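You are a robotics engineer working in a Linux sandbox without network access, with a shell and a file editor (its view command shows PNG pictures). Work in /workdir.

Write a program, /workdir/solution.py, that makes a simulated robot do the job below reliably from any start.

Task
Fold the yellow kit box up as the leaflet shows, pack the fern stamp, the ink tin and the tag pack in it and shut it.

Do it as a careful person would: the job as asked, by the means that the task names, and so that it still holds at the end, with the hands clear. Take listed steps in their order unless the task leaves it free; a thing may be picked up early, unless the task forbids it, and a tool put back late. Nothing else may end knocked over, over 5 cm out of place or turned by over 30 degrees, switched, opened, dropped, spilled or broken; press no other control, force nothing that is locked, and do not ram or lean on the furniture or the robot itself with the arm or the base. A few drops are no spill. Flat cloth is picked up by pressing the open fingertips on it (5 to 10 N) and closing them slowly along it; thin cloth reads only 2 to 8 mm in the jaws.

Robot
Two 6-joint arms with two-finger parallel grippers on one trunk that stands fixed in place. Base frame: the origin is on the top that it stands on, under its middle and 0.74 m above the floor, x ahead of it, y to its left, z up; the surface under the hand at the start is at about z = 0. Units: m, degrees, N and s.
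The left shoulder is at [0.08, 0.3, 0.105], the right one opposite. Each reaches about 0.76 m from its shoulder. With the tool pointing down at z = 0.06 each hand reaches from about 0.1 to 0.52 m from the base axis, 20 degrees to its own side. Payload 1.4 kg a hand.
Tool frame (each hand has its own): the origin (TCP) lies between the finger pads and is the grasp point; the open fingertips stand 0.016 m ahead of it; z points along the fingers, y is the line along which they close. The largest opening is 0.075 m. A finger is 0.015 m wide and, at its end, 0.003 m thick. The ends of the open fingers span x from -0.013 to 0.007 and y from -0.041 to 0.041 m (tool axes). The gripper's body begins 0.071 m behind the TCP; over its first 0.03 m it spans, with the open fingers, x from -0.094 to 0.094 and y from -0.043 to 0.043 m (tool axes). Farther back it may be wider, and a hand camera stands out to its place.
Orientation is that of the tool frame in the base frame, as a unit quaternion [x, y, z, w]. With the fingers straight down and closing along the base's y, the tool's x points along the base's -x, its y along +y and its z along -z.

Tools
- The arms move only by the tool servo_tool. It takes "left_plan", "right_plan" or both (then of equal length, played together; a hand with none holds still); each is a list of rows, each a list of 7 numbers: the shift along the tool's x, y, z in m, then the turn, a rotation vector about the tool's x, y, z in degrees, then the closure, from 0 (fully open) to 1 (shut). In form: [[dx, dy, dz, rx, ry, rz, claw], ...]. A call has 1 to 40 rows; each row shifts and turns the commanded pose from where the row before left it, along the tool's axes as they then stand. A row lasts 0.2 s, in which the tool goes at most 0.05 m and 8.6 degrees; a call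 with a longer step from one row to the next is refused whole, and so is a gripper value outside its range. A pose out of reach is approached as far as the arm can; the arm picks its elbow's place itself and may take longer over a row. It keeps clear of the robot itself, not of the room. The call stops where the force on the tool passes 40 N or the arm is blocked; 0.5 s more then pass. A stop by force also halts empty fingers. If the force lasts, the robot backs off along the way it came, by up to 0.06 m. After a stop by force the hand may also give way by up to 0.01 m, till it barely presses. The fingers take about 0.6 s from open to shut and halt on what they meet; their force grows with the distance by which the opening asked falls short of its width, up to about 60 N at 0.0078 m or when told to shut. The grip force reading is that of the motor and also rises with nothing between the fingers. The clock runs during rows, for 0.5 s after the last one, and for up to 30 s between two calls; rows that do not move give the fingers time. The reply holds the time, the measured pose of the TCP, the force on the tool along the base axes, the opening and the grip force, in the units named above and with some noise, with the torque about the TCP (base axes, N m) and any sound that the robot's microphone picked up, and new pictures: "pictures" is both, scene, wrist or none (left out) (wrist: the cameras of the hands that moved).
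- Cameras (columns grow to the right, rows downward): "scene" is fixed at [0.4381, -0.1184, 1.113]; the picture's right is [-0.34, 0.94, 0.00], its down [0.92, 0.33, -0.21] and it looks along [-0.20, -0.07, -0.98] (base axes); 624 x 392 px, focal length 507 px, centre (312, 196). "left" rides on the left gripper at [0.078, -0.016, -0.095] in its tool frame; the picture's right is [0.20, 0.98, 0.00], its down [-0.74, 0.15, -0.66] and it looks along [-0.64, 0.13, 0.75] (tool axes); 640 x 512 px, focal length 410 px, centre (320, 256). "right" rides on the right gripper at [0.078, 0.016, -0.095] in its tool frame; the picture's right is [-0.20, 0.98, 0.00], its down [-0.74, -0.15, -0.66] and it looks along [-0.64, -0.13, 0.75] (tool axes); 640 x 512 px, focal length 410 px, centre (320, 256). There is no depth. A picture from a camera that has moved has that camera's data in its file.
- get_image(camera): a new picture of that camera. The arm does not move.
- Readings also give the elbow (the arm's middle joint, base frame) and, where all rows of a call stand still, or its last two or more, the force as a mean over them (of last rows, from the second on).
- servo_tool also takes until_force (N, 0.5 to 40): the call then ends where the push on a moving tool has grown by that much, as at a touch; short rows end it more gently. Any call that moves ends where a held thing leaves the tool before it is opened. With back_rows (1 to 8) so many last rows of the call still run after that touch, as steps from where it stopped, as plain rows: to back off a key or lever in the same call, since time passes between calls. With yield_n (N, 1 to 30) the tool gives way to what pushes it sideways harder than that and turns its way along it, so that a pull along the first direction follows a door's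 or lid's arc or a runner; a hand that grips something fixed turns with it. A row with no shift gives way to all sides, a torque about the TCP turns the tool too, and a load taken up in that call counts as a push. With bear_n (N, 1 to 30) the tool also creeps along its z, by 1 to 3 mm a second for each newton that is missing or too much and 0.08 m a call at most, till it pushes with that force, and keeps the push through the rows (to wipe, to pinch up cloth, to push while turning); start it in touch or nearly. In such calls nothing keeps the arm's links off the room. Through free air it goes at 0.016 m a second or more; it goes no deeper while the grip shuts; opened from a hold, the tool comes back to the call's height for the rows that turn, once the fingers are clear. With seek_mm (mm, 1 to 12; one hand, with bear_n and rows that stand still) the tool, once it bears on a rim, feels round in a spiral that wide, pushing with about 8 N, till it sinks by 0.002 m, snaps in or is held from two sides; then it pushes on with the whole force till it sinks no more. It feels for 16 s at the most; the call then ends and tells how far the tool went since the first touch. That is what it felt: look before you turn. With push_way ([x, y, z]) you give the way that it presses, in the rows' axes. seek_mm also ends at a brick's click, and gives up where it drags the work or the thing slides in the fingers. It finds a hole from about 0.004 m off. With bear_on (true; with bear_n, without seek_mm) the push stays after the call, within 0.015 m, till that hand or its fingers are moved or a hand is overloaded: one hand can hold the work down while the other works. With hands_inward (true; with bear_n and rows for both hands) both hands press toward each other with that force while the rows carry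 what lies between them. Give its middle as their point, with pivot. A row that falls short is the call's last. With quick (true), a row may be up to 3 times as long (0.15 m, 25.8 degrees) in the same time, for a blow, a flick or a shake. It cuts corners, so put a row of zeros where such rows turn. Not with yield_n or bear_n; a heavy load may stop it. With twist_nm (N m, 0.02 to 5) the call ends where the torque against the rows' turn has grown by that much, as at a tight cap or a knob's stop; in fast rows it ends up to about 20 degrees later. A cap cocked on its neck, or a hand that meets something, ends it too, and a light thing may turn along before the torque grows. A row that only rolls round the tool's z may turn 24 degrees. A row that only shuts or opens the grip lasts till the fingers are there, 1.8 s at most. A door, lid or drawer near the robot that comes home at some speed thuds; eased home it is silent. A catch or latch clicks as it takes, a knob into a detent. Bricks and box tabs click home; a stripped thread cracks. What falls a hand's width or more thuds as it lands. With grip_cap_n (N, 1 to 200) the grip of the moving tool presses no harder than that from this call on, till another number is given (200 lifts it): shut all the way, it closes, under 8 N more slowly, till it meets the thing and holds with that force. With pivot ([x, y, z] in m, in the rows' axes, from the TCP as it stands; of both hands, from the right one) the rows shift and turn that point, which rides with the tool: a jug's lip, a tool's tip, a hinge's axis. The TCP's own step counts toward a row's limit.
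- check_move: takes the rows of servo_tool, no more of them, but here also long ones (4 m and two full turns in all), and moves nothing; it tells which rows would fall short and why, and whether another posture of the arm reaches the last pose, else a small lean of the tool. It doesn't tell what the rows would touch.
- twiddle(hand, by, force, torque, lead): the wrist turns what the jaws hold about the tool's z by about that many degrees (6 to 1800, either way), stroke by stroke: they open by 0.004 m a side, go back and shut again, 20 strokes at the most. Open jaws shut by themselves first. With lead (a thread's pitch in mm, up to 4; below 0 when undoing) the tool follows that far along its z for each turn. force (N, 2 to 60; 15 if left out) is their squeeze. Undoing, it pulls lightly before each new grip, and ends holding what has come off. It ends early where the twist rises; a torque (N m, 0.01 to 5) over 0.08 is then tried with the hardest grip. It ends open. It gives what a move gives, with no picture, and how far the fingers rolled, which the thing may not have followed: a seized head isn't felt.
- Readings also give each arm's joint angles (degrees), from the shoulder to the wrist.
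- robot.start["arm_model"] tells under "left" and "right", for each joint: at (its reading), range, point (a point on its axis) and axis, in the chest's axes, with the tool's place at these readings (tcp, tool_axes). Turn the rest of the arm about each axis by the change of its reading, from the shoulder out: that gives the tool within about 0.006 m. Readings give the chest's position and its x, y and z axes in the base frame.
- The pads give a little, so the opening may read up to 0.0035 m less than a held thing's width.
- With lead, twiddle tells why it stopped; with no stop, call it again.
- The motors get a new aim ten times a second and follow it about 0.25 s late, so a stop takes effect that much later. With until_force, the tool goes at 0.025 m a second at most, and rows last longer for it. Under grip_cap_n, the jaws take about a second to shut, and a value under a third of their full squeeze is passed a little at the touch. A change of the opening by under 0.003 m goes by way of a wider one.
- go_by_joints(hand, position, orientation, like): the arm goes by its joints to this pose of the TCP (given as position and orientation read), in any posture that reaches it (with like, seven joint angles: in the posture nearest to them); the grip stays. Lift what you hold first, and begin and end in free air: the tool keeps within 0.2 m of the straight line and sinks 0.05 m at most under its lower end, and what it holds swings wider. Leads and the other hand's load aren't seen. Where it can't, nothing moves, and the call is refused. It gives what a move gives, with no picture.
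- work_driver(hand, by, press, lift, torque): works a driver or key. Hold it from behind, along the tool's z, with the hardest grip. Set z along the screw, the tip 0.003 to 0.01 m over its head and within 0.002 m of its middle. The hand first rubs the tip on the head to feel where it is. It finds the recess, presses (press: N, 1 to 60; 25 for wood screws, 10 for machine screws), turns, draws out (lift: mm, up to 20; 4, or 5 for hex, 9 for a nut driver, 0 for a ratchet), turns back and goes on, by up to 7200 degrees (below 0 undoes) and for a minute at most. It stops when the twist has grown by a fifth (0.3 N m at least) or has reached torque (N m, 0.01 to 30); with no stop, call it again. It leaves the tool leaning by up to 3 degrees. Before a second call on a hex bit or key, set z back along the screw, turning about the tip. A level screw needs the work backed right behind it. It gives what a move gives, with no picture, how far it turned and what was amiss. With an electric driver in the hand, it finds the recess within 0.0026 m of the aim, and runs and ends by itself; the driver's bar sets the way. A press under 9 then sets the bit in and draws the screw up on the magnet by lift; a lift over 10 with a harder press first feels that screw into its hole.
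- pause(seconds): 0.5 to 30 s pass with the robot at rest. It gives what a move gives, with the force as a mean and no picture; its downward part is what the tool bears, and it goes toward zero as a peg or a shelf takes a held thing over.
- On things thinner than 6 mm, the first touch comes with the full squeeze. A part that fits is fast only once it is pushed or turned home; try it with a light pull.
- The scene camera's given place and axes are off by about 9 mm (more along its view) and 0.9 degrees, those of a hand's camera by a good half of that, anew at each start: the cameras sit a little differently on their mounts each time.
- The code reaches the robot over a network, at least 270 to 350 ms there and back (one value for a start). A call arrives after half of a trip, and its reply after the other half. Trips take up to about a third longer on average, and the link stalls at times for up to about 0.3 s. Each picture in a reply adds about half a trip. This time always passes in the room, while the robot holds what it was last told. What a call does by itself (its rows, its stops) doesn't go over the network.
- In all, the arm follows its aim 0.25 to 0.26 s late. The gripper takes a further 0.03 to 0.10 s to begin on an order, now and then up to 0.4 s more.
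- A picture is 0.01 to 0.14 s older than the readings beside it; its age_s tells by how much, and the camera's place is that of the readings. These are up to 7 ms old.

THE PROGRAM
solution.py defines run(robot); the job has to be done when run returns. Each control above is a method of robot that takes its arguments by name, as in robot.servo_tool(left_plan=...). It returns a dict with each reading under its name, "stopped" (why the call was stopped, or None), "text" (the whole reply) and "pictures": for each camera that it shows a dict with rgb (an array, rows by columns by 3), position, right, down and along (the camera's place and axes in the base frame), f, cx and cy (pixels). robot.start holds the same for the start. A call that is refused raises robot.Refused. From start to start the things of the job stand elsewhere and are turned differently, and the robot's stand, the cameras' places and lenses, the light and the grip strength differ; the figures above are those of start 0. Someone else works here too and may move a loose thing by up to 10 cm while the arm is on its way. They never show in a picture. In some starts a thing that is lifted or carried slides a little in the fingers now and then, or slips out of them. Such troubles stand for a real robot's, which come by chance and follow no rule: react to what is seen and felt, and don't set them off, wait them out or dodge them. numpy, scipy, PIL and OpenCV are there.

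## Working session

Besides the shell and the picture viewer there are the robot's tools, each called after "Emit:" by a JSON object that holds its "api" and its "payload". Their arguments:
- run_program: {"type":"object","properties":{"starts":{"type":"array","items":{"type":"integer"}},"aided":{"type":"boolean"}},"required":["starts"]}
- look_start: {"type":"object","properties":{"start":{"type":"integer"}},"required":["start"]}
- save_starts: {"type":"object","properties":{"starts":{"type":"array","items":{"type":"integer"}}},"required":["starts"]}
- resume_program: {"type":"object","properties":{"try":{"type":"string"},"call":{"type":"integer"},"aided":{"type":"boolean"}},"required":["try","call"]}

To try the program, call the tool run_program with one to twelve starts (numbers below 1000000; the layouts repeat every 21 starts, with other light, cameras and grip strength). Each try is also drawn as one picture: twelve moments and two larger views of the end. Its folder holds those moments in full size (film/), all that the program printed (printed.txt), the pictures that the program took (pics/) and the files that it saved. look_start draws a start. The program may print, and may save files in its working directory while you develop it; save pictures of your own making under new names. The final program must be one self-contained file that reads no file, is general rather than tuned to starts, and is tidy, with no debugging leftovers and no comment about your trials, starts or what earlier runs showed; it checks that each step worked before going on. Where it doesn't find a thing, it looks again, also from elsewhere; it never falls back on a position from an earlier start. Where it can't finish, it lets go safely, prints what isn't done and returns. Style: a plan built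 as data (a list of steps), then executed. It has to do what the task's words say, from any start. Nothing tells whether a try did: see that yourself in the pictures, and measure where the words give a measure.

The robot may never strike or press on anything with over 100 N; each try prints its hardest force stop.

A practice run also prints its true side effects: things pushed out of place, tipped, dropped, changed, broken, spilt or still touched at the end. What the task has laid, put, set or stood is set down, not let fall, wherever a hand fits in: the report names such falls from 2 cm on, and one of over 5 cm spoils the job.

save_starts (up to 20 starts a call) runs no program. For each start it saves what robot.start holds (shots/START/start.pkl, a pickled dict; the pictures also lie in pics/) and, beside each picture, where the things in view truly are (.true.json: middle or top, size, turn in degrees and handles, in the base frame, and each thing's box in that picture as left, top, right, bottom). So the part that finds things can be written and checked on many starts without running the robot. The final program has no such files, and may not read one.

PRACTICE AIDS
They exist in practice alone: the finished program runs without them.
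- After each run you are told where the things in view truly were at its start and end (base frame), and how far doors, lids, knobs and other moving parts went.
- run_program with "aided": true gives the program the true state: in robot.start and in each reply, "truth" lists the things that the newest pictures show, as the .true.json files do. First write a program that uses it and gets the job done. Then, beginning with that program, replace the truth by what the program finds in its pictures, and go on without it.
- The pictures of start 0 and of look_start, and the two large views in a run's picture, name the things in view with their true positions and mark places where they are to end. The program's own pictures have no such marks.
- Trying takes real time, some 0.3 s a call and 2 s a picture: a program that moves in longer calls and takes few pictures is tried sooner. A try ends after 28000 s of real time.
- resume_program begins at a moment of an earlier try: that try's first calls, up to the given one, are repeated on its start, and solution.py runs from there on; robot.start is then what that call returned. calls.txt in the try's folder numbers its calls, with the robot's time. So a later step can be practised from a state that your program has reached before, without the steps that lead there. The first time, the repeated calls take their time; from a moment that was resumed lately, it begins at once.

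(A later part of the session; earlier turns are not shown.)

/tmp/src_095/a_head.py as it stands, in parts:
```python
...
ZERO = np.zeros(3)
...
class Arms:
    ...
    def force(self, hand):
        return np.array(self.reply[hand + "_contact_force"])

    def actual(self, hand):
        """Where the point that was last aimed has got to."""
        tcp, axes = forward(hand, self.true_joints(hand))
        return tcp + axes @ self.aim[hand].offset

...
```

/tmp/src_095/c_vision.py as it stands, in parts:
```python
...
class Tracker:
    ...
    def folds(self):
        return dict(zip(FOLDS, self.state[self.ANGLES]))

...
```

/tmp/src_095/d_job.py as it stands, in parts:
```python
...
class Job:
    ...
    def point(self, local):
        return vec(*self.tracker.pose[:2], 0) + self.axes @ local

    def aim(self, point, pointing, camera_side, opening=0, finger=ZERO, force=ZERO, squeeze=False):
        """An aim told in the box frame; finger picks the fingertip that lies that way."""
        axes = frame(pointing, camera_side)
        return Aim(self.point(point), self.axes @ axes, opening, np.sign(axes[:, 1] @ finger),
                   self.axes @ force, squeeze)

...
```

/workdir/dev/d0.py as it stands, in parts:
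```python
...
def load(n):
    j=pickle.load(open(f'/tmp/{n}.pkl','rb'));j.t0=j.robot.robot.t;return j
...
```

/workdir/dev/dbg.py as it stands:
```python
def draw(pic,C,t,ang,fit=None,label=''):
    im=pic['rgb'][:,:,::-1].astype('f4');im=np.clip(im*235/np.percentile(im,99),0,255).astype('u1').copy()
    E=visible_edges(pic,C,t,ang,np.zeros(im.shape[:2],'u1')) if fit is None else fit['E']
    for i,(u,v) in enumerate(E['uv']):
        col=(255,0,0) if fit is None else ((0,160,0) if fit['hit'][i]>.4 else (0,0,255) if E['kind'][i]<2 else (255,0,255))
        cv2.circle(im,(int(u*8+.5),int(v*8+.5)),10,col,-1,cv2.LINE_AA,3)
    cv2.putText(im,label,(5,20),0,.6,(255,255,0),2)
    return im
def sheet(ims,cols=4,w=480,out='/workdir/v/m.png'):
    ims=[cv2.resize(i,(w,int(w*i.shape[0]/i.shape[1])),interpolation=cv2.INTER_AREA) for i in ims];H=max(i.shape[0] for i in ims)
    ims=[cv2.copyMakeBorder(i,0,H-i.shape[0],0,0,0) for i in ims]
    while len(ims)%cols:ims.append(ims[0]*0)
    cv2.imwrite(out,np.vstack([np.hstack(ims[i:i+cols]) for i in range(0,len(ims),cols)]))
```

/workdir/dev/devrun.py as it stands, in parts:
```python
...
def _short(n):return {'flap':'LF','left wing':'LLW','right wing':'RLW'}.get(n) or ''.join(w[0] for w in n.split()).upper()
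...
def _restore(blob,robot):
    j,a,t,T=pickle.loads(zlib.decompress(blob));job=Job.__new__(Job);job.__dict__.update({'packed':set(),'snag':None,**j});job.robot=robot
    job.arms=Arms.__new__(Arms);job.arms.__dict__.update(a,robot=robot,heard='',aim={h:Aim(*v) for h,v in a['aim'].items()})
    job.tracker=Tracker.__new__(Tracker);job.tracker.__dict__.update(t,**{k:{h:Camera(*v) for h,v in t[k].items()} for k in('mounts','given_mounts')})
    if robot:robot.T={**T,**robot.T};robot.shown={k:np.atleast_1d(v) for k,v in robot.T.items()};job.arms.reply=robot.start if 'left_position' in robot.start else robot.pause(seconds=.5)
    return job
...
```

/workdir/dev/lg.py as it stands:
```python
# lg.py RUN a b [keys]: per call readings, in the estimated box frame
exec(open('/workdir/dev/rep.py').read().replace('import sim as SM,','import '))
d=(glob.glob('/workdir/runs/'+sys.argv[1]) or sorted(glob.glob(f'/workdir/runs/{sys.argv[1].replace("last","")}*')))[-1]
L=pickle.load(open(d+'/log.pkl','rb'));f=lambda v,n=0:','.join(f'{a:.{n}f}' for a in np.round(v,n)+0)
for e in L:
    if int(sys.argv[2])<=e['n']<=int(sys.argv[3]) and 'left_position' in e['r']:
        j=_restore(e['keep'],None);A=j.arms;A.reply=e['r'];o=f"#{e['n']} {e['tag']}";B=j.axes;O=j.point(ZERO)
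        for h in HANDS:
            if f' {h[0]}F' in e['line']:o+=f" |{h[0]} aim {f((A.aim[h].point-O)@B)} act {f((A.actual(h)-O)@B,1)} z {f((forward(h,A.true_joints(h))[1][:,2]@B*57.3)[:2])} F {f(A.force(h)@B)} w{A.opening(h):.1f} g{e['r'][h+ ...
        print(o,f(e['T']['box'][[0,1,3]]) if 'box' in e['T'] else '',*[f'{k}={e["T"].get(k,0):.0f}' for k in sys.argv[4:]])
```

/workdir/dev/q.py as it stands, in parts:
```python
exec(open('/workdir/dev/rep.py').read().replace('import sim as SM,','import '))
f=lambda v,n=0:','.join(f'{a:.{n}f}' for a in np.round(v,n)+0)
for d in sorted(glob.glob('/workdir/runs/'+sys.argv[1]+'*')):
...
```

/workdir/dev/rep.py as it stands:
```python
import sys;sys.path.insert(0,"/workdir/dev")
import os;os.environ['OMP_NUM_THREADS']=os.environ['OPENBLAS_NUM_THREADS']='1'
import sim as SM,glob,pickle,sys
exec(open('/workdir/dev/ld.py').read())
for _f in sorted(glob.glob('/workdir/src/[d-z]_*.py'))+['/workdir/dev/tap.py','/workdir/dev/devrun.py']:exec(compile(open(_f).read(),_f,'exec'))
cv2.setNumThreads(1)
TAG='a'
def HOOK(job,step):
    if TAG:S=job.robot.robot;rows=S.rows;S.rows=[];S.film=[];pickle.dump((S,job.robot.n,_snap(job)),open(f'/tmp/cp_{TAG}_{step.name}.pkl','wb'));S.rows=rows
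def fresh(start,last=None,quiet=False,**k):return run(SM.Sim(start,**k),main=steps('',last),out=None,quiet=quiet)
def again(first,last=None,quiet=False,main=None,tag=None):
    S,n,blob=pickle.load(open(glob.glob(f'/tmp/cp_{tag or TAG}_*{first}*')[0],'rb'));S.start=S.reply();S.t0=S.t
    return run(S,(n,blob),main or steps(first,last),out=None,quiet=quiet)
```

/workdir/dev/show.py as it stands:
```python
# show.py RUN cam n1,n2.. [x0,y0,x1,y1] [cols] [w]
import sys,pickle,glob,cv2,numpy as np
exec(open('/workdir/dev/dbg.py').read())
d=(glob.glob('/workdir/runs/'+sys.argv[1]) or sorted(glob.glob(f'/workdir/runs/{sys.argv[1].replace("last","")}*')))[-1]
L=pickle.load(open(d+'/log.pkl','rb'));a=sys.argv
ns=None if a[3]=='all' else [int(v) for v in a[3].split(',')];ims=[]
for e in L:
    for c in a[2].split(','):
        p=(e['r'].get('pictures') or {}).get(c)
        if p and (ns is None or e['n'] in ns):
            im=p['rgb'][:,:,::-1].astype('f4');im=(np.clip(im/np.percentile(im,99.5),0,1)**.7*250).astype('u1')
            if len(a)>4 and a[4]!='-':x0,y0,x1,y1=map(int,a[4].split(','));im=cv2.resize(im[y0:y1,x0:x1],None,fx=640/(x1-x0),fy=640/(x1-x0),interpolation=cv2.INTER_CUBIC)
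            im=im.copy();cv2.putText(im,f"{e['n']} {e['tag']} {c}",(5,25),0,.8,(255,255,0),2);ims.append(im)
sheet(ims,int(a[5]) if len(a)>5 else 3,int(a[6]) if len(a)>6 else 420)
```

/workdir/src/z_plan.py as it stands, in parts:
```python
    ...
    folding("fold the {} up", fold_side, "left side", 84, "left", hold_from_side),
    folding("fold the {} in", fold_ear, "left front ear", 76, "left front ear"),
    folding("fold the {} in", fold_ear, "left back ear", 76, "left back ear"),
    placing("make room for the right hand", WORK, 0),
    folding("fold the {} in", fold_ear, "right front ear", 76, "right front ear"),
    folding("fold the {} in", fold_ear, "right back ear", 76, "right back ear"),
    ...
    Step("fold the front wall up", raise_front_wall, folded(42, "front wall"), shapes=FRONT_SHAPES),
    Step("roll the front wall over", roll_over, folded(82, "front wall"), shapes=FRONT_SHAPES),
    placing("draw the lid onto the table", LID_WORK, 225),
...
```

```bash
cd /workdir && sed -n '/^FRONT_SHAPES/,$p' src/e_fold.py
```

```text
FRONT_SHAPES = [{"front wall": a, "inner wall": b} for a in range(0, 71, 10) for b in range(0, 151, 15)]


class Hinge(NamedTuple):
    """A panel that lies flat on the table, and the closed hand that is to fold it up."""
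    job: Job
    hand: str
    panels: tuple           # those that bend, the outermost last
    crease: np.ndarray
    out: np.ndarray         # from the crease to the free edge
    depth: float
    camera_side: np.ndarray
    aside: float = 0        # the hand leans toward its camera's side
    slant: float = 28       # and at most so far outward

    @property
    def edge(self):
        axes, shift = panel_frames(self.job.folds)[self.panels[-1]]
        return axes @ (self.crease + self.depth * self.out) + shift - CARD / 2 * Z

    @property
    def swing(self):
        return atan2(self.edge[2], (self.edge - self.crease) @ self.out)

    def at(self, swing, gap=2, slant=0, below=0, push=0, thrust=0):
        """An aim by the free edge as it stands at that swing; push acts across the panel, thrust along it."""
        along, normal = cos(swing) * self.out + sin(swing) * Z, cos(swing) * Z - sin(swing) * self.out
        pointing = cos(self.aside) * lean(self.out, min(slant, self.slant)) - sin(self.aside) * self.camera_side
        return self.job.aim(self.crease + (self.depth + gap) * along - below * Z, pointing,
                            self.camera_side, force=push * normal - thrust * along)

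    def rub_up(self, swing, slant):
        """Set the fingertips on the table against the cut edge and take it up with them."""
        meet = [self.at(0, 9, -2, below) for below in (-6, -3, -1)]
        meet += [self.at(0, 8, -2, 1, -1), self.at(0, 1, -2, 2, -3, RUB), self.at(0, 1, -2, 2, -2, RUB),
                 self.at(0, 1, -2, 1, 0, RUB)]
        self.job.arms.move({self.hand: meet + [
            self.at(a, 1, slant * min(1, a / 9), 0, min(2.5, a / 12), RUB)
            for a in np.linspace(0, swing, 4 + int(swing / 10))[1:]]}, step=9)

    def lift_edge(self, enough):
        """Each lift leaves the edge a little higher, and so gives the next one more hold."""
        job, arms, hand = self.job, self.job.arms, self.hand
        arms.swing({hand: self.at(0, 10, below=-70)})
        for lifts in range(7):
            job.glance(hand, self.panels if lifts else ())
            arms.move({hand: self.at(0, 10, below=-10)})
            arms.settle([hand], 2.5)
            if self.swing >= enough:
                return
            if self.swing < 3:
                self.rub_up(8, -5)
                arms.move({hand: [self.at(8, 1, -5, thrust=RUB)] * 3 + [self.at(6, 3, -5), self.at(4, 12, -2, -4)]})
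            swing = 45 - self.swing / 2
            self.rub_up(swing, -9)
            for _ in range(2):      # a far-stretched arm is soft and stays behind
                lag = np.clip(self.at(swing).point[2] - arms.actual(hand)[2] - 5, 0, 7)
                arms.move({hand: [arms.aim[hand].but(lag * Z)] * 3}, step=4)
            arms.wait(1)
            arms.move({hand: [self.at(swing, 3, -9), self.at(swing, 16), self.at(0, 10, below=-70)]}, step=18)
        raise Failure("the edge slips off the fingers")

    def fold(self, angle, press):
        """Take the edge up, push the panel over, and press it there to set; gives how far the fingers got round."""
        def on_way(swing, share=1, rise=0):
            over = np.interp(swing, (60, 110), (0, 1))
            push = min(press, np.interp(swing, (0, 60, 100, 137, 160), (1.5, 3, 4.4, 7, 20)))
            return self.at(swing, 2 - 15 * over, np.interp(swing, (10, 70), (8, 28)),
                           (8 - rise) * (1 - over) + 4 * over * cos(swing), share * push, 3 * (1 - over))

        job, arms, hand = self.job, self.job.arms, self.hand
        self.lift_edge(15)
        start = np.clip(self.swing - 4, 12, 55)
        arms.move({hand: [on_way(start, 0).but(job.axes @ self.out * 16, force=ZERO), on_way(start, 0)]
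                   + [on_way(a) for a in np.linspace(start, 55, 4)]}, step=8)
        rise = 0
        for share in (1, 1.3, 1.6, 1.9):    # a finger that hangs low jams against the edge
            rise = np.clip(arms.aim[hand].point[2] - arms.actual(hand)[2], -3, 16)
            arms.move({hand: [on_way(a, share, rise) for a in (58, 64, 70)]}, step=8)
            if (arms.actual(hand) - arms.aim[hand].point) @ job.axes @ self.out < 8:
                break
        else:
            raise Failure("the panel does not go over")
        rise = np.clip(arms.aim[hand].point[2] - arms.actual(hand)[2], -3, 8)
        arms.move({hand: [on_way(a, rise=rise) for a in np.linspace(76, min(angle, 125), 6)]}, step=8)
        if angle > 135:
            arms.move({hand: [on_way(a) for a in np.linspace(135, angle, 3)]}, step=9)
        arms.wait(5)
        tip = (arms.actual(hand) - job.point(self.crease + (CARD + 1) * Z)) @ job.axes
        arms.move({hand: [on_way(a, max(0, a - 95) / (angle - 85)) for a in np.linspace(angle - 15, 85, 4)]
                   + [self.at(50, -6, 28), self.at(55, 45, 20)]}, step=14)
        return min(172, atan2(tip[2], tip @ self.out) % 360)


def hold_down(job, hand, spot, pointing, camera_side, opening, press=16):
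    """Pin the base to the table; gives the way by which the hand is to leave."""
    def above(height, force=0):
        point = vec(*spot, CARD + min(height, 20)) - pointing * max(0, height - 20)
        return job.aim(point, pointing, camera_side, opening, force=-force * Z)

    job.arms.swing({hand: above(90)})
    job.glance(hand)
    job.arms.move({hand: above(12)})
    job.arms.settle([hand], 2.5)
    give = np.linalg.norm(forward(hand, above(0, press).joints(hand))[0] - above(0).tcp)
    press *= min(1, MOST_GIVE / give)
    try:
        job.arms.move({hand: [above(4), above(-2), above(0, press)]})
    except Failure:     # an outstretched arm may yield so far that it counts as blocked
        job.arms.rest(hand)
        job.arms.move({hand: [above(4), above(-2), above(0, .82 * press)]})
    return {hand: [above(0), above(20), above(90)]}


def hold_from_afar(job, hand):
    """Pin the base with a hand that leans toward its shoulder, clear of the other arm."""
    spot = vec(-34, 48, 0)
    home = job.axes.T @ (arm_base(hand) - job.point(spot)) * (1, 1, 0)
    slant = np.interp(np.linalg.norm(home), (300, 460), (15, 43))
    return hold_down(job, hand, spot[:2], lean(home - 200 * X * (slant < 25), slant), rot_z(-20) @ home, 0, 22)


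def hold_from_side(job, hand, y=0):
    out = SIGN[hand] * X
    return hold_down(job, hand, (26 * SIGN[hand], y), lean(out, 27), .2 * out - Y, 0, 22)


def fold_side(job, attempt, side, hold):
    helper, name, out = OTHER[side], side + " side", SIGN[side] * X
    hinge = Hinge(job, side, (name,), SIDE_X * out, out, SIDE_DEPTH, -Y)
    job.arms.swing({side: hinge.at(0, 15, below=-75)})
    away = hold(job, helper)
    again = attempt * (job.folds[name] > 60)
    hinge.fold(156 + 3 * again, 16.5 + 1.5 * again)
    job.arms.move(away)
    job.stand_back([helper])
    ears = side + " front ear", side + " back ear"      # the pressing spreads them
    job.inspect({name: 90, **dict.fromkeys(ears, -25)},
                [sweep(name, range(0, 112, 4)), [dict.fromkeys(ears, angle) for angle in range(-60, 5, 4)]])


def fold_ear(job, attempt, name):
    """Lead an ear round with the closed fingers, low and far from its crease so that its wall does not give."""
    side = name.split()[0]
    arms, out, end = job.arms, SIGN[side] * X, np.sign(PANELS[name].crease[1]) * Y

    def on_arc(swing, height=14, push=0):
        along, normal = cos(swing) * end - sin(swing) * out, -sin(swing) * end - cos(swing) * out
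        point = (SIDE_X + 2) * out + EAR_Y * end + (42 - end[1]) * along - 6 * normal + height * Z
        return job.aim(point, lean(out, np.interp(swing, (0, 90, 140), (35, 15, 2))),
                       out - np.interp(swing, (0, 90), (2, 1.4)) * end, force=push * normal)

    away = hold_down(job, OTHER[side], (-55 * out - 24 * end)[:2], lean(.3 * end - out, 20), .8 * end - out, 0, 20)
    start = job.folds[name] - 30
    arms.swing({side: on_arc(start, 150)})
    arms.move({side: on_arc(start, 85)})
    job.glance(side)
    arms.move({side: on_arc(start)})
    arms.settle([side], 3)
    swings = np.r_[start, np.arange(start + 24, 70, 4), np.linspace(max(70, start), 148 + 4 * attempt, 7)]
    arms.move({side: [on_arc(a, push=np.interp(a, (0, 90), (0, 1.2))) for a in swings]}, step=8)
    arms.wait(4)
    arms.move({side: [on_arc(125), on_arc(95), on_arc(65), on_arc(60, 75), on_arc(0, 150)]}, step=18)
    job.stand_back([side])
    arms.move(away)
    job.inspect({name: 88, side + " side": job.folds[side + " side"]}, [sweep(name, range(0, 120, 4))])


def at_front(job, y, z, back=30, opening=0, push=(0, 0), finger=Y, squeeze=False):
    """An aim for the right hand in the middle plane of the box, its jaws closing along the box's y."""
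    return job.aim((9, y, z), rot_x(back) @ lean(X, 22), X, opening, finger, vec(0, *push), squeeze)


def hold_for_front(job):
    return hold_down(job, "left", (-38, 34), rot_x(-16) @ lean(-X, 33), -X, 0, 18)


def inspect_front(job, wall, roll, rolls):
    job.inspect({"front wall": wall, "inner wall": roll},
                [[{"front wall": a, "inner wall": b} for a in range(0, 91, 10) for b in rolls]])


def crease_wall_top(job, attempt):
    """Lift the front strip by its edge, take hold of it, and bend it over against the table."""
    arms, hand = job.arms, "right"

    def holding(wall, back, press=0):
        y, z = FRONT_Y - 48 * cos(wall) - 38 * sin(back), 48 * sin(wall) + 38 * cos(back)
        return at_front(job, y, z, back, push=(0, -press))

    away = hold_for_front(job)
    hinge = Hinge(job, hand, ("front wall", "inner wall"), -101 * Y, -Y, 76.5, X)
    hinge.lift_edge(9)
    _, y, z = hinge.edge - FRONT_Y * Y
    arc = [at_front(job, FRONT_Y - radius * cos(a), radius * sin(a) - 11, min(26, 10 + a / 3),
                    push=(max(.6, 3.4 - a / 20), 1.5))
           for a, radius in np.linspace((atan2(z, -y), np.hypot(y, z) - 4), (68, min(91, np.hypot(y, z) - 5)), 6)]
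    arms.move({hand: [arc[0].but(job.axes @ (-14 * Y), force=ZERO)] + arc}, step=9)
    arms.wait(3)
    arms.move({hand: [at_front(job, -160, 66, 18), at_front(job, -178, 62, 12), at_front(job, -170, 100, 10),
                      at_front(job, -118, 100, 10, 60)]}, grip_cap_n=25)
    arms.move({hand: [at_front(job, -124, 46, 14, 60), at_front(job, -110, 58, 18, 44),
                      at_front(job, -106, 70, 18, 20), holding(48, 15), holding(48, 15)]}, step=9)
    if not 0 < arms.opening(hand) < 6:
        raise Failure("the inner wall is not in the hand")
    arms.move({hand: [holding(35, 0), holding(18, -12, 1), holding(0, -24, 5)]}, step=8)
    arms.wait(4)
    arms.move({hand: [holding(20, -24), holding(40, -22), holding(55, -20)]}, step=10)
    arms.wait(3)
    arms.move({hand: [at_front(job, -112, 66, -5, opening, finger=ZERO) for opening in (20, 45)]
               + [at_front(job, -125, 130, 5, 45, finger=ZERO)]})
    job.stand_back([hand])
    arms.move(away)
    inspect_front(job, 30, 62, range(0, 91, 15))


def raise_front_wall(job, attempt):
    arms, hand = job.arms, "right"
    away = hold_for_front(job)
    arms.swing({hand: at_front(job, -150, 140, 10)})
    job.glance(hand)
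    arms.move({hand: [at_front(job, -155, 35, 14), at_front(job, -145, 10, 18)]})
    arms.settle([hand], 3)
    arms.move({hand: [at_front(job, -124, 10, 28, push=(1, 1)), at_front(job, -110, 22, push=(1, 2)),
                      at_front(job, -98, 30, 25, push=(2, 2)), at_front(job, -78, 37, 20, push=(4, 0))]}, step=8)
    arms.wait(4)
    arms.move({hand: [at_front(job, -105, 32, 25), at_front(job, -135, 45, 25), at_front(job, -140, 145, 12)]})
    job.stand_back([hand])
    arms.move(away)
    inspect_front(job, 50, job.folds["inner wall"], [job.folds["inner wall"]])


def seat_tabs(job):
    """Press on the top of the front wall till its tabs are all the way in."""
    arms, hand = job.arms, "right"

    def on_top(height, press=0):
        return job.aim((0, FRONT_Y + 4.5, height), lean(X, 10), -Y, 40, force=-press * Z)

    job.tracker.expect_folds({"front wall": 90, "inner wall": 180, "left side": 90, "right side": 90}, 2)
    arms.swing({hand: on_top(100)})
    job.glance(hand)
    arms.move({hand: on_top(60)})
    arms.settle([hand])
    arms.move({hand: [on_top(50), on_top(50, 6), on_top(50, 24)]}, step=14)
    arms.wait(3)
    arms.move({hand: [on_top(50), on_top(110)]})


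def roll_over(job, attempt):
    """Break the inner wall down over the ears with the far finger, pinch it upright and lever its tabs home."""
    arms, hand = job.arms, "right"

    def astride(height, opening, back, squeeze=False):
        return at_front(job, -82, height, back, opening, (0, -2 * (not squeeze)), -Y, squeeze)

    def levering(back, press):
        return at_front(job, -72, 16, back, 9.5 * cos(back) - 24 * sin(back), (0, -press), squeeze=True)

    away = hold_for_front(job)
    arms.swing({hand: at_front(job, -125, 140, 12)})
    job.glance(hand)
    arms.move({hand: at_front(job, -115, 76, 22, 60)}, grip_cap_n=200)
    arms.settle([hand])
    arms.move({hand: [at_front(job, *row) for row in (
        (-90, 78, 25, 60, (.5, 0)), (-64, 78, 25, 60, (1, 0)), (-44, 72, 25, 60, (1.5, 0)), (-37, 60, 23, 60, (1, -1)),
        (-37, 46, 19, 60, (0, -4)), (-42, 33, 14, 52, (-1, -4)), (-52, 23, 10, 38, (-2, -3)))]}, step=6)
    arms.heard = ""
    arms.move({hand: [astride(17, 28, 0), astride(15, 28, -4)]}, step=5)
    arms.move({hand: [astride(14, 11, -4, True)] * 8}, step=8)
    if not 6 < arms.opening(hand) < 13:
        raise Failure("the inner wall does not come upright")
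    arms.move(away)
    job.stand_back(["left"])
    arms.move({hand: [levering(-4, 8)] * 2}, grip_cap_n=20)
    for back in (-18, -27):
        if "click" not in arms.heard:
            arms.move({hand: [levering(back, 8)] * 4}, step=5)
    arms.move({hand: [levering(0, 0)] + [at_front(job, -60, 16, 0, 31)] * 3 + [at_front(job, -62, 76, 4, 31)]}, step=14)
    if "click" in arms.heard:
        seat_tabs(job)
    job.tracker.expect_folds({side + " side": 90 for side in HANDS})
    inspect_front(job, *((90, 180, [180]) if "click" in arms.heard else (52, 120, range(60, 181, 15))))
```

```bash
cd /workdir && python3 dev/lg.py 095_start48 269 287 | cut -c1-200; python3 dev/lg.py 095_start41 1 600 | grep -A1 "roll_over" | cut -c1-200 | head -16;  python3 dev/show.py 095_start48 right,scene 262,264,271,287,289,303 - 3 500 >/dev/null; grep -n "click\|thud" runs/095_start48/out.txt | head
```

```text
#269 hold_down |l aim -38,34,3 act -39.1,33.6,2.4 z 30,-13 F 0,0,19 w0.0 g37 
#270 roll_over |r aim 9,-125,140 act 10.5,-121.6,140.2 z -21,11 F 0,1,0 w0.3 g0 
#272 roll_over |r aim 9,-115,76 act 9.7,-113.2,81.2 z -22,20 F 0,0,0 w60.0 g0 
#273 settle |r aim 9,-115,76 act 10.0,-115.9,74.7 z -21,20 F 0,0,0 w60.0 g0 
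#274 settle |r aim 9,-115,76 act 10.3,-114.8,74.3 z -21,20 F 0,0,0 w60.0 g0 
#275 settle |r aim 9,-115,76 act 9.1,-114.5,74.3 z -21,20 F -1,0,1 w60.0 g0 
#276 roll_over |r aim 9,-52,23 act 5.5,-42.5,44.1 z -22,12 F 5,-3,17 w40.3 g10 
#277 roll_over |r aim 9,-82,15 act 6.1,-74.9,34.2 z -22,-1 F 4,-6,17 w34.2 g28 
#278 roll_over |r aim 9,-82,14 act 4.7,-78.4,34.7 z -23,-2 F 4,-5,16 w11.3 g49 
#279 roll_over |l aim -72,50,79 act -72.2,49.4,77.0 z 31,-13 F 1,-1,0 w0.0 g36 
#280 stand_back |l aim -200,-61,150 act -199.9,-58.7,148.4 z 7,10 F 1,1,1 w0.0 g37 
#281 roll_over |r aim 9,-72,16 act 5.1,-69.4,31.9 z -23,-3 F 4,-3,22 w8.4 g36 
#282 roll_over |r aim 9,-72,16 act 5.8,-67.6,29.1 z -22,-15 F 2,-2,17 w13.0 g22 
#283 roll_over |r aim 9,-72,16 act 6.2,-67.5,26.1 z -22,-23 F 1,-2,15 w17.1 g22 
#284 roll_over |r aim 9,-62,76 act 6.2,-59.9,72.9 z -22,3 F 1,-1,-1 w31.3 g1 
#285 stand_back |l aim -200,-61,150 act -199.9,-59.2,148.0 z 8,9 F 0,0,1 w0.0 g37 |r aim 140,-99,150 act 136.7,-96.6,147.8 z -6,11 F -1,0,1 w8.4 g23 
#286 inspect 
#254 roll_over |r aim 9,-125,140 act 7.4,-125.3,139.7 z -22,11 F 0,0,0 w0.0 g42 
#256 roll_over |r aim 9,-115,76 act 8.2,-114.3,79.3 z -22,20 F -1,0,0 w59.9 g0 
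#257 settle |r aim 9,-115,76 act 8.9,-115.2,76.4 z -22,20 F 1,0,0 w59.9 g0 
#258 roll_over |r aim 9,-52,23 act 8.1,-48.8,24.2 z -21,10 F 0,1,5 w38.0 g1 
#259 roll_over |r aim 9,-82,15 act 7.9,-78.8,15.1 z -22,-3 F 1,-2,5 w30.4 g2 
#260 roll_over |r aim 9,-82,14 act 7.4,-79.5,15.5 z -21,-3 F 1,-2,5 w8.8 g55 
#261 roll_over |l aim -74,52,79 act -74.5,51.5,75.0 z 31,-14 F 0,-1,0 w0.0 g42 
#262 stand_back |l aim -200,-59,150 act -198.5,-57.5,149.8 z 8,9 F 1,1,1 w0.0 g42 
#263 roll_over |r aim 9,-72,16 act 8.1,-66.2,14.4 z -21,-2 F 1,-1,10 w9.0 g24 
#264 roll_over |r aim 9,-72,16 act 6.8,-52.8,13.2 z -21,-12 F 0,-3,7 w14.2 g24 
#265 roll_over |r aim 9,-62,76 act 9.1,-62.2,72.4 z -21,4 F -1,-1,0 w30.8 g0 
#266 seat_tabs |r aim 0,-72,100 act 0.8,-72.3,96.4 z -10,0 F 1,-2,0 w39.8 g0 
```

View /workdir/v/m.png

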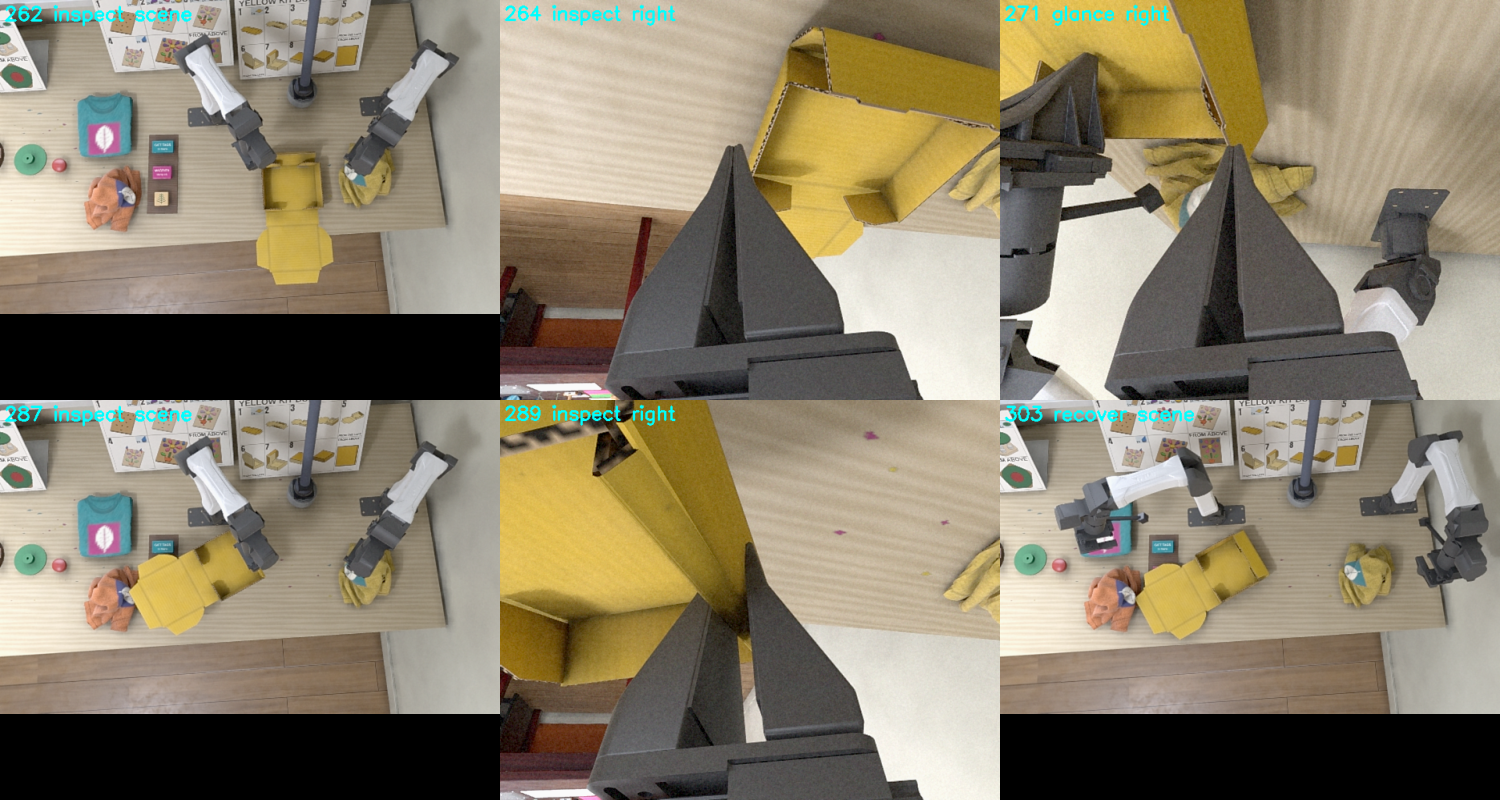

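```bash
cd /workdir && cat > /tmp/r7.py <<'E'
exec(open('/workdir/dev/rep.py').read().replace('import sim as SM,','import '))
import glob,os
f=lambda v,n=0:','.join(f'{a:.{n}f}' for a in np.round(v,n)+0)
for d in sorted(glob.glob('/workdir/runs/09[245]*')+glob.glob('/workdir/runs/085*')):
    if not os.path.exists(d+'/log.pkl') or 'roll the front' not in open(d+'/out.txt').read():continue
    for e in pickle.load(open(d+'/log.pkl','rb')):
        if e['tag']=='roll_over' and e['r'].get('pictures'):j0=_restore(e['keep'],None);T=e['T']
        elif e['tag']=='roll_over':
            j=_restore(e['keep'],None);A=j.arms;A.reply=e['r'];B=j.axes;O=j.point(ZERO);a=(A.aim['right'].point-O)@B
            if abs(a[1]+52)<1 and abs(a[2]-23)<1:
                K=('left side','right side','left front ear','right front ear','front wall','inner wall')
                print(d[14:].replace('_start','_'),e['n'],f((A.actual('right')-O)@B),'F',f(A.force('right')@B),'est',f([j0.folds[k] for k in K]),'true',f([T[_short(k)] for k in K]+[T['WT']]) if 'LS' in T else '')
E
python3 /tmp/r7.py; python3 dev/show.py 095_start48 right,left 263,264,266,271 - 2 640 >/dev/null
```

```text
Traceback (most recent call last):
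  File "/tmp/r7.py", line 12, in <module>
    print(d[14:].replace('_start','_'),e['n'],f((A.actual('right')-O)@B),'F',f(A.force('right')@B),'est',f([j0.folds[k] for k in K]),'true',f([T[_short(k)] for k in K]+[T['WT']]) if 'LS' in T else '')
                                                                                                            ^^
NameError: name 'j0' is not defined. Did you mean: 'j'?
```

View /workdir/v/m.png

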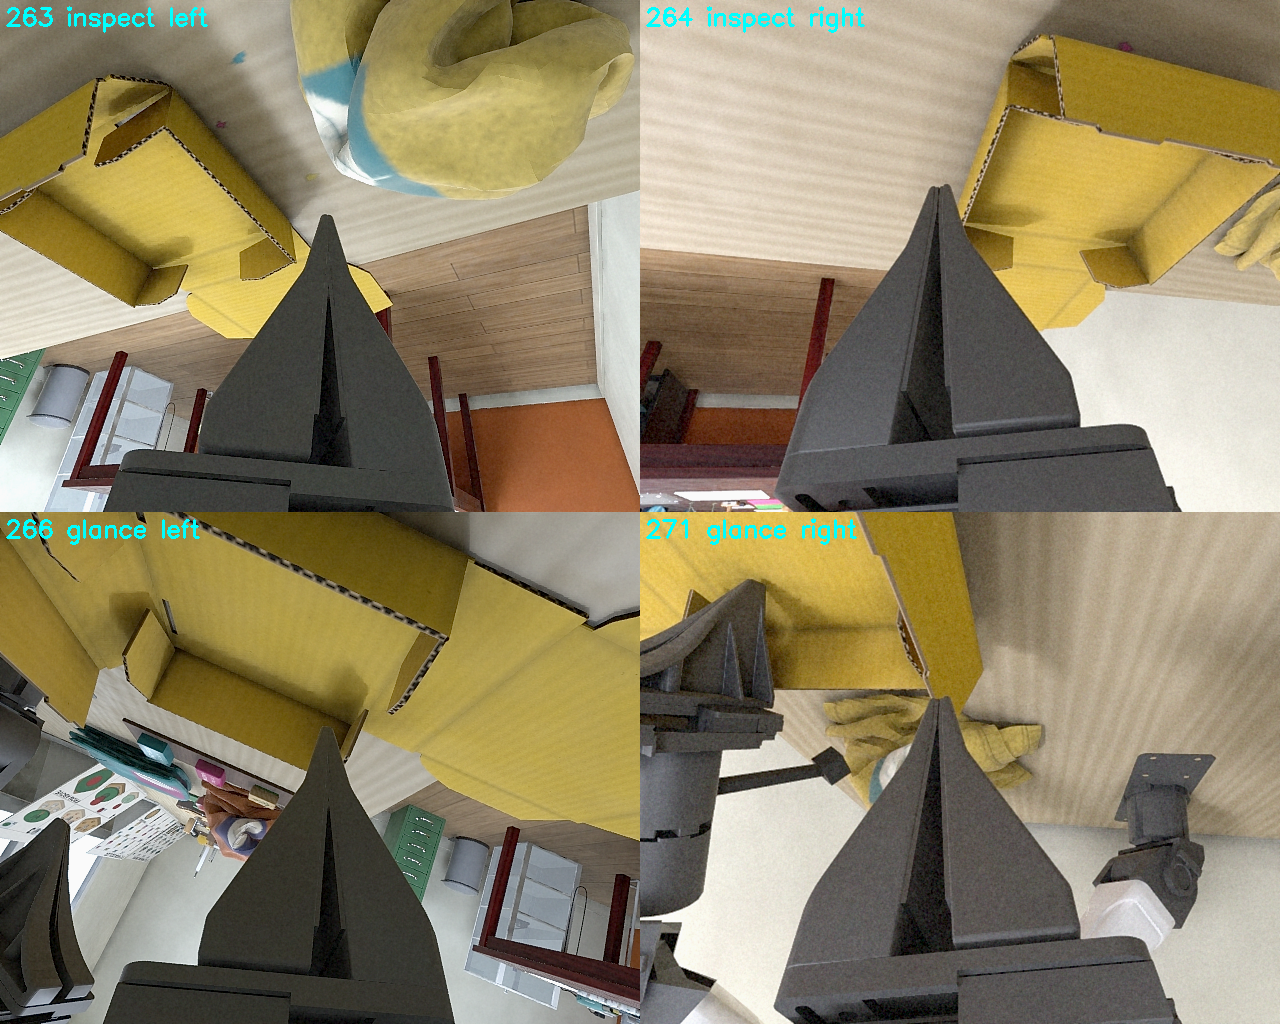

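```bash
cd /workdir && sed -i "s/if e\['tag'\]=='roll_over' and e/if e['tag']=='glance' and e/" /tmp/r7.py && python3 /tmp/r7.py
```

```text
085_11 264 6,-42,27 F 0,0,0 est 82,82,88,92,51,58 true 82,82,88,92,51,1,56
085_11 265 8,-51,20 F 1,2,3 est 82,82,88,92,51,58 true 82,82,88,92,51,1,56
085_13 260 6,-50,22 F 1,1,3 est 81,82,88,88,49,58 true 81,81,87,89,49,3,55
085_15 267 6,-51,23 F -1,2,3 est 78,81,88,90,48,57 true 78,81,88,91,48,1,55
085_16 250 7,-41,30 F 0,1,1 est 81,81,88,89,49,57 true 82,82,88,89,49,1,56
085_16 251 10,-52,23 F 0,2,3 est 81,81,88,89,49,57 true 82,82,88,89,49,1,56
085_17 272 5,-46,39 F 3,-1,11 est 81,81,90,91,49,58 true 81,81,90,91,48,1,56
085_18 246 8,-42,31 F -2,0,2 est 82,82,92,90,51,58 true 82,82,91,90,51,1,56
085_18 247 9,-53,20 F 1,1,3 est 82,82,92,90,51,58 true 82,82,91,90,51,1,56
085_20 276 9,-50,24 F 0,2,3 est 81,83,87,89,51,57 true 82,83,86,90,51,1,55
085_7 281 6,-49,20 F 1,1,3 est 80,82,89,90,51,55 true 81,82,89,90,51,5,51
092_21 263 6,-50,27 F 1,0,4 est 77,82,82,90,51,56 true 79,82,82,90,51,1,55
092_22 294 7,-42,57 F 8,-5,24 est 82,82,90,90,50,58 true 82,82,90,90,50,1,57
092_22 320 7,-42,57 F 8,-3,26 est 82,82,90,90,54,64 true 92,92,90,90,52,6,60
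092_22 345 6,-48,25 F 0,2,2 est 82,83,90,90,51,87 true 92,92,90,90,52,6,60
092_23 273 5,-41,30 F -1,0,0 est 82,82,91,89,49,58 true 82,82,90,89,48,1,57
092_23 274 7,-55,18 F -1,2,2 est 82,82,91,89,49,58 true 82,82,90,89,48,1,57
092_24 270 5,-49,24 F 1,1,5 est 82,81,90,91,50,58 true 82,81,90,91,50,1,56
092_25 255 8,-49,24 F 0,1,4 est 81,82,89,91,51,57 true 82,82,89,91,51,1,55
092_27 287 6,-41,32 F 0,1,2 est 77,81,89,88,48,57 true 78,81,89,88,48,1,56
092_27 288 8,-50,25 F 1,2,3 est 77,81,89,88,48,57 true 78,81,89,88,48,1,56
092_28 255 8,-42,30 F -1,2,2 est 80,81,89,88,48,56 true 80,81,89,89,48,1,55
092_28 256 8,-52,23 F 1,3,4 est 80,81,89,88,48,56 true 80,81,89,89,48,1,55
092_33 315 7,-45,38 F 2,-1,12 est 81,82,91,89,47,59 true 80,82,90,89,47,3,56
092_35 247 6,-42,31 F -1,1,1 est 81,81,90,91,48,58 true 81,82,90,91,48,1,56
092_35 248 10,-52,24 F 0,2,4 est 81,81,90,91,48,58 true 81,82,90,91,48,1,56
092_40 249 8,-50,22 F 1,1,4 est 75,82,88,86,49,58 true 76,82,88,87,49,8,49
094_28 247 5,-43,29 F 0,1,2 est 80,81,90,89,48,57 true 81,81,89,89,48,1,55
094_28 248 6,-54,20 F 0,2,3 est 80,81,90,89,48,57 true 81,81,89,89,48,1,55
094_31 298 8,-48,26 F 0,2,3 est 82,82,90,89,51,56 true 82,82,90,89,51,1,54
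094_32 304 6,-51,20 F 0,2,1 est 82,81,90,88,48,59 true 82,82,90,88,48,1,57
094_34 254 6,-48,24 F -2,3,2 est 82,81,89,88,50,60 true 82,81,89,88,50,9,52
094_35 267 5,-41,31 F -1,1,1 est 82,81,89,90,51,57 true 82,82,89,90,51,1,56
094_35 268 9,-52,20 F 0,1,4 est 82,81,89,90,51,57 true 82,82,89,90,51,1,56
094_37 277 7,-48,26 F 2,2,3 est 81,81,89,91,47,58 true 81,81,88,91,47,1,56
095_41 258 8,-49,24 F 0,1,5 est 82,82,92,90,51,57 true 
095_42 274 8,-49,25 F 0,1,2 est 74,81,80,90,49,56 true 
095_43 294 8,-48,24 F 0,1,2 est 82,82,90,88,51,57 true 
095_44 288 5,-42,31 F 0,2,3 est 80,81,88,87,48,57 true 
095_44 289 7,-53,21 F -2,2,1 est 80,81,88,87,48,57 true 
095_45 280 6,-42,29 F 0,1,2 est 82,82,88,89,51,58 true 
095_45 281 8,-54,21 F 1,1,3 est 82,82,88,89,51,58 true 
095_46 301 6,-42,31 F 1,1,0 est 82,81,88,89,49,59 true 
095_46 302 10,-53,23 F 0,2,3 est 82,81,88,89,49,59 true 
095_48 276 6,-43,44 F 5,-3,17 est 76,81,91,88,48,55 true 
095_49 264 7,-48,26 F 0,1,3 est 81,81,89,89,51,54 true 
095_51 334 7,-46,36 F 1,0,10 est 80,81,90,90,49,58 true 
095_52 264 6,-49,23 F 0,1,3 est 82,83,90,90,51,57 true 
```

```bash
cd /workdir && K="FW WT IW LS RS LFE RFE"; python3 dev/lg.py 085_start17 271 275 $K| cut -c1-200; python3 dev/lg.py 092_start33 314 318 $K | cut -c1-200; python3 dev/lg.py 095_start51 333 337 | cut -c1-200;  python3 dev/lg.py 094_start35 266 270 $K | cut -c1-200; python3 dev/lg.py 092_start27 287 289 $K | cut -c1-200; grep -n "inner wall\|front wall\|front ear" src/b_model.py
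```

```text
#271 settle |r aim 9,-115,76 act 9.8,-115.8,74.8 z -21,20 F 0,0,-2 w52.4 g0 329,-66,-90 FW=48 WT=56 IW=1 LS=81 RS=81 LFE=90 RFE=91
#272 roll_over |r aim 9,-52,23 act 5.2,-46.3,39.1 z -22,11 F 3,-1,11 w38.4 g10 329,-66,-90 FW=84 WT=79 IW=44 LS=92 RS=92 LFE=95 RFE=91
#273 roll_over |r aim 9,-82,15 act 5.2,-75.2,33.1 z -22,12 F 1,0,1 w39.1 g5 330,-66,-90 FW=83 WT=80 IW=44 LS=92 RS=92 LFE=94 RFE=91
#274 roll_over |l aim -34,33,3 act -32.5,33.2,9.6 z 32,-13 F 0,1,1 w0.0 g43 |r aim 9,-82,15 act 3.5,-70.5,35.5 z -23,11 F 0,0,2 w35.0 g9 338,-65,-91 FW=84 WT=84 IW=39 LS=91 RS=92 LFE=89 RFE=90
#275 roll_over |l aim -34,33,3 act -32.1,33.8,10.2 z 32,-13 F 1,0,1 w0.0 g43 |r aim 9,-82,15 act 2.7,-68.2,34.9 z -24,10 F 0,1,0 w30.0 g2 339,-65,-90 FW=87 WT=90 IW=42 LS=91 RS=92 LFE=90 RFE=90
#314 roll_over |r aim 9,-115,76 act 9.5,-114.6,75.6 z -21,20 F -1,0,0 w52.1 g0 329,-65,-90 FW=47 WT=56 IW=3 LS=80 RS=82 LFE=90 RFE=89
#315 roll_over |r aim 9,-52,23 act 7.0,-44.9,38.2 z -22,12 F 2,-1,12 w38.8 g10 329,-65,-90 FW=84 WT=72 IW=51 LS=92 RS=91 LFE=97 RFE=89
#316 roll_over |r aim 9,-82,15 act 7.2,-78.0,16.3 z -22,-2 F 0,-1,3 w30.0 g1 329,-65,-90 FW=89 WT=97 IW=56 LS=91 RS=91 LFE=90 RFE=90
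#317 roll_over |r aim 9,-82,14 act 7.0,-78.3,18.0 z -22,-3 F 0,-3,3 w8.7 g60 329,-65,-90 FW=90 WT=69 IW=111 LS=91 RS=91 LFE=90 RFE=90
#318 roll_over |l aim -74,51,79 act -75.0,51.7,75.6 z 31,-13 F 0,-1,0 w0.0 g46 330,-65,-90 FW=90 WT=69 IW=112 LS=91 RS=91 LFE=90 RFE=90
#333 roll_over |r aim 9,-115,76 act 9.3,-115.5,75.3 z -21,20 F -1,1,0 w59.5 g0 
#334 roll_over |r aim 9,-52,23 act 6.8,-46.3,36.1 z -22,11 F 1,0,10 w38.7 g4 
#335 roll_over |r aim 9,-82,15 act 8.2,-80.7,16.2 z -22,-4 F 0,-1,2 w30.5 g2 
#336 roll_over |r aim 9,-82,14 act 8.4,-80.3,17.4 z -21,-3 F 1,-3,2 w8.8 g58 
#337 roll_over |l aim -73,49,79 act -73.4,51.4,75.5 z 31,-13 F 1,0,0 w0.0 g45 
#266 settle |r aim 9,-115,76 act 9.1,-115.1,76.3 z -22,20 F 0,1,0 w60.1 g0 323,-68,-91 FW=51 WT=56 IW=1 LS=82 RS=82 LFE=89 RFE=90
#267 roll_over |r aim 9,-52,23 act 5.5,-41.2,31.0 z -22,12 F -1,1,1 w40.9 g1 326,-67,-91 FW=88 WT=96 IW=34 LS=91 RS=91 LFE=90 RFE=90
#268 roll_over |l aim -36,33,3 act -38.5,34.0,3.3 z 31,-13 F 0,0,19 w0.0 g42 |r aim 9,-52,23 act 8.7,-51.8,20.3 z -22,9 F 0,1,4 w38.3 g1 325,-67,-91 FW=88 WT=98 IW=52 LS=91 RS=91 LFE=90 RFE=90
#269 roll_over |r aim 9,-82,15 act 9.1,-78.7,9.6 z -21,-3 F 0,0,1 w29.9 g2 325,-67,-91 FW=89 WT=98 IW=58 LS=91 RS=91 LFE=90 RFE=90
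#270 roll_over |r aim 9,-82,14 act 8.1,-79.5,9.7 z -21,-3 F 0,-2,1 w8.8 g60 326,-67,-91 FW=90 WT=68 IW=112 LS=91 RS=90 LFE=90 RFE=90
#287 roll_over |r aim 9,-52,23 act 6.0,-41.0,32.4 z -22,12 F 0,1,2 w40.9 g0 328,-66,-91 FW=88 WT=96 IW=31 LS=92 RS=90 LFE=90 RFE=90
#288 roll_over |l aim -37,34,3 act -39.2,34.3,2.3 z 31,-13 F 0,1,21 w0.0 g41 |r aim 9,-52,23 act 8.0,-50.4,25.1 z -22,10 F 1,2,3 w37.9 g2 327,-66,-91 FW=88 WT=98 IW=45 LS=92 RS=90 LFE=90 RFE=90
#289 roll_over |r aim 9,-82,15 act 8.1,-78.1,17.0 z -21,-3 F 1,0,4 w30.4 g1 327,-66,-91 FW=89 WT=98 IW=54 LS=92 RS=90 LFE=90 RFE=90
27:        "front wall": Panel("base", (0, FRONT_Y), (-1, 0), mirrored((88, TOP_Y), (88, FRONT_Y))),
28:        "wall top": Panel("front wall", (0, TOP_Y), (-1, 0), mirrored((83.5, INNER_Y), (83.5, TOP_Y))),
29:        "inner wall": Panel("wall top", (0, INNER_Y), (-1, 0), mirrored(
40:        panels[name + " front ear"] = Panel(name + " side", (0, -EAR_Y), (-1, 0), placed(
51:FOLDS = [name for name in PANELS if name not in ("base", "wall top")]   # the inner wall's fold includes the top's
56:    top = min(90, folds["inner wall"])
57:    angles = {**folds, "wall top": top, "inner wall": folds["inner wall"] - top}
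```

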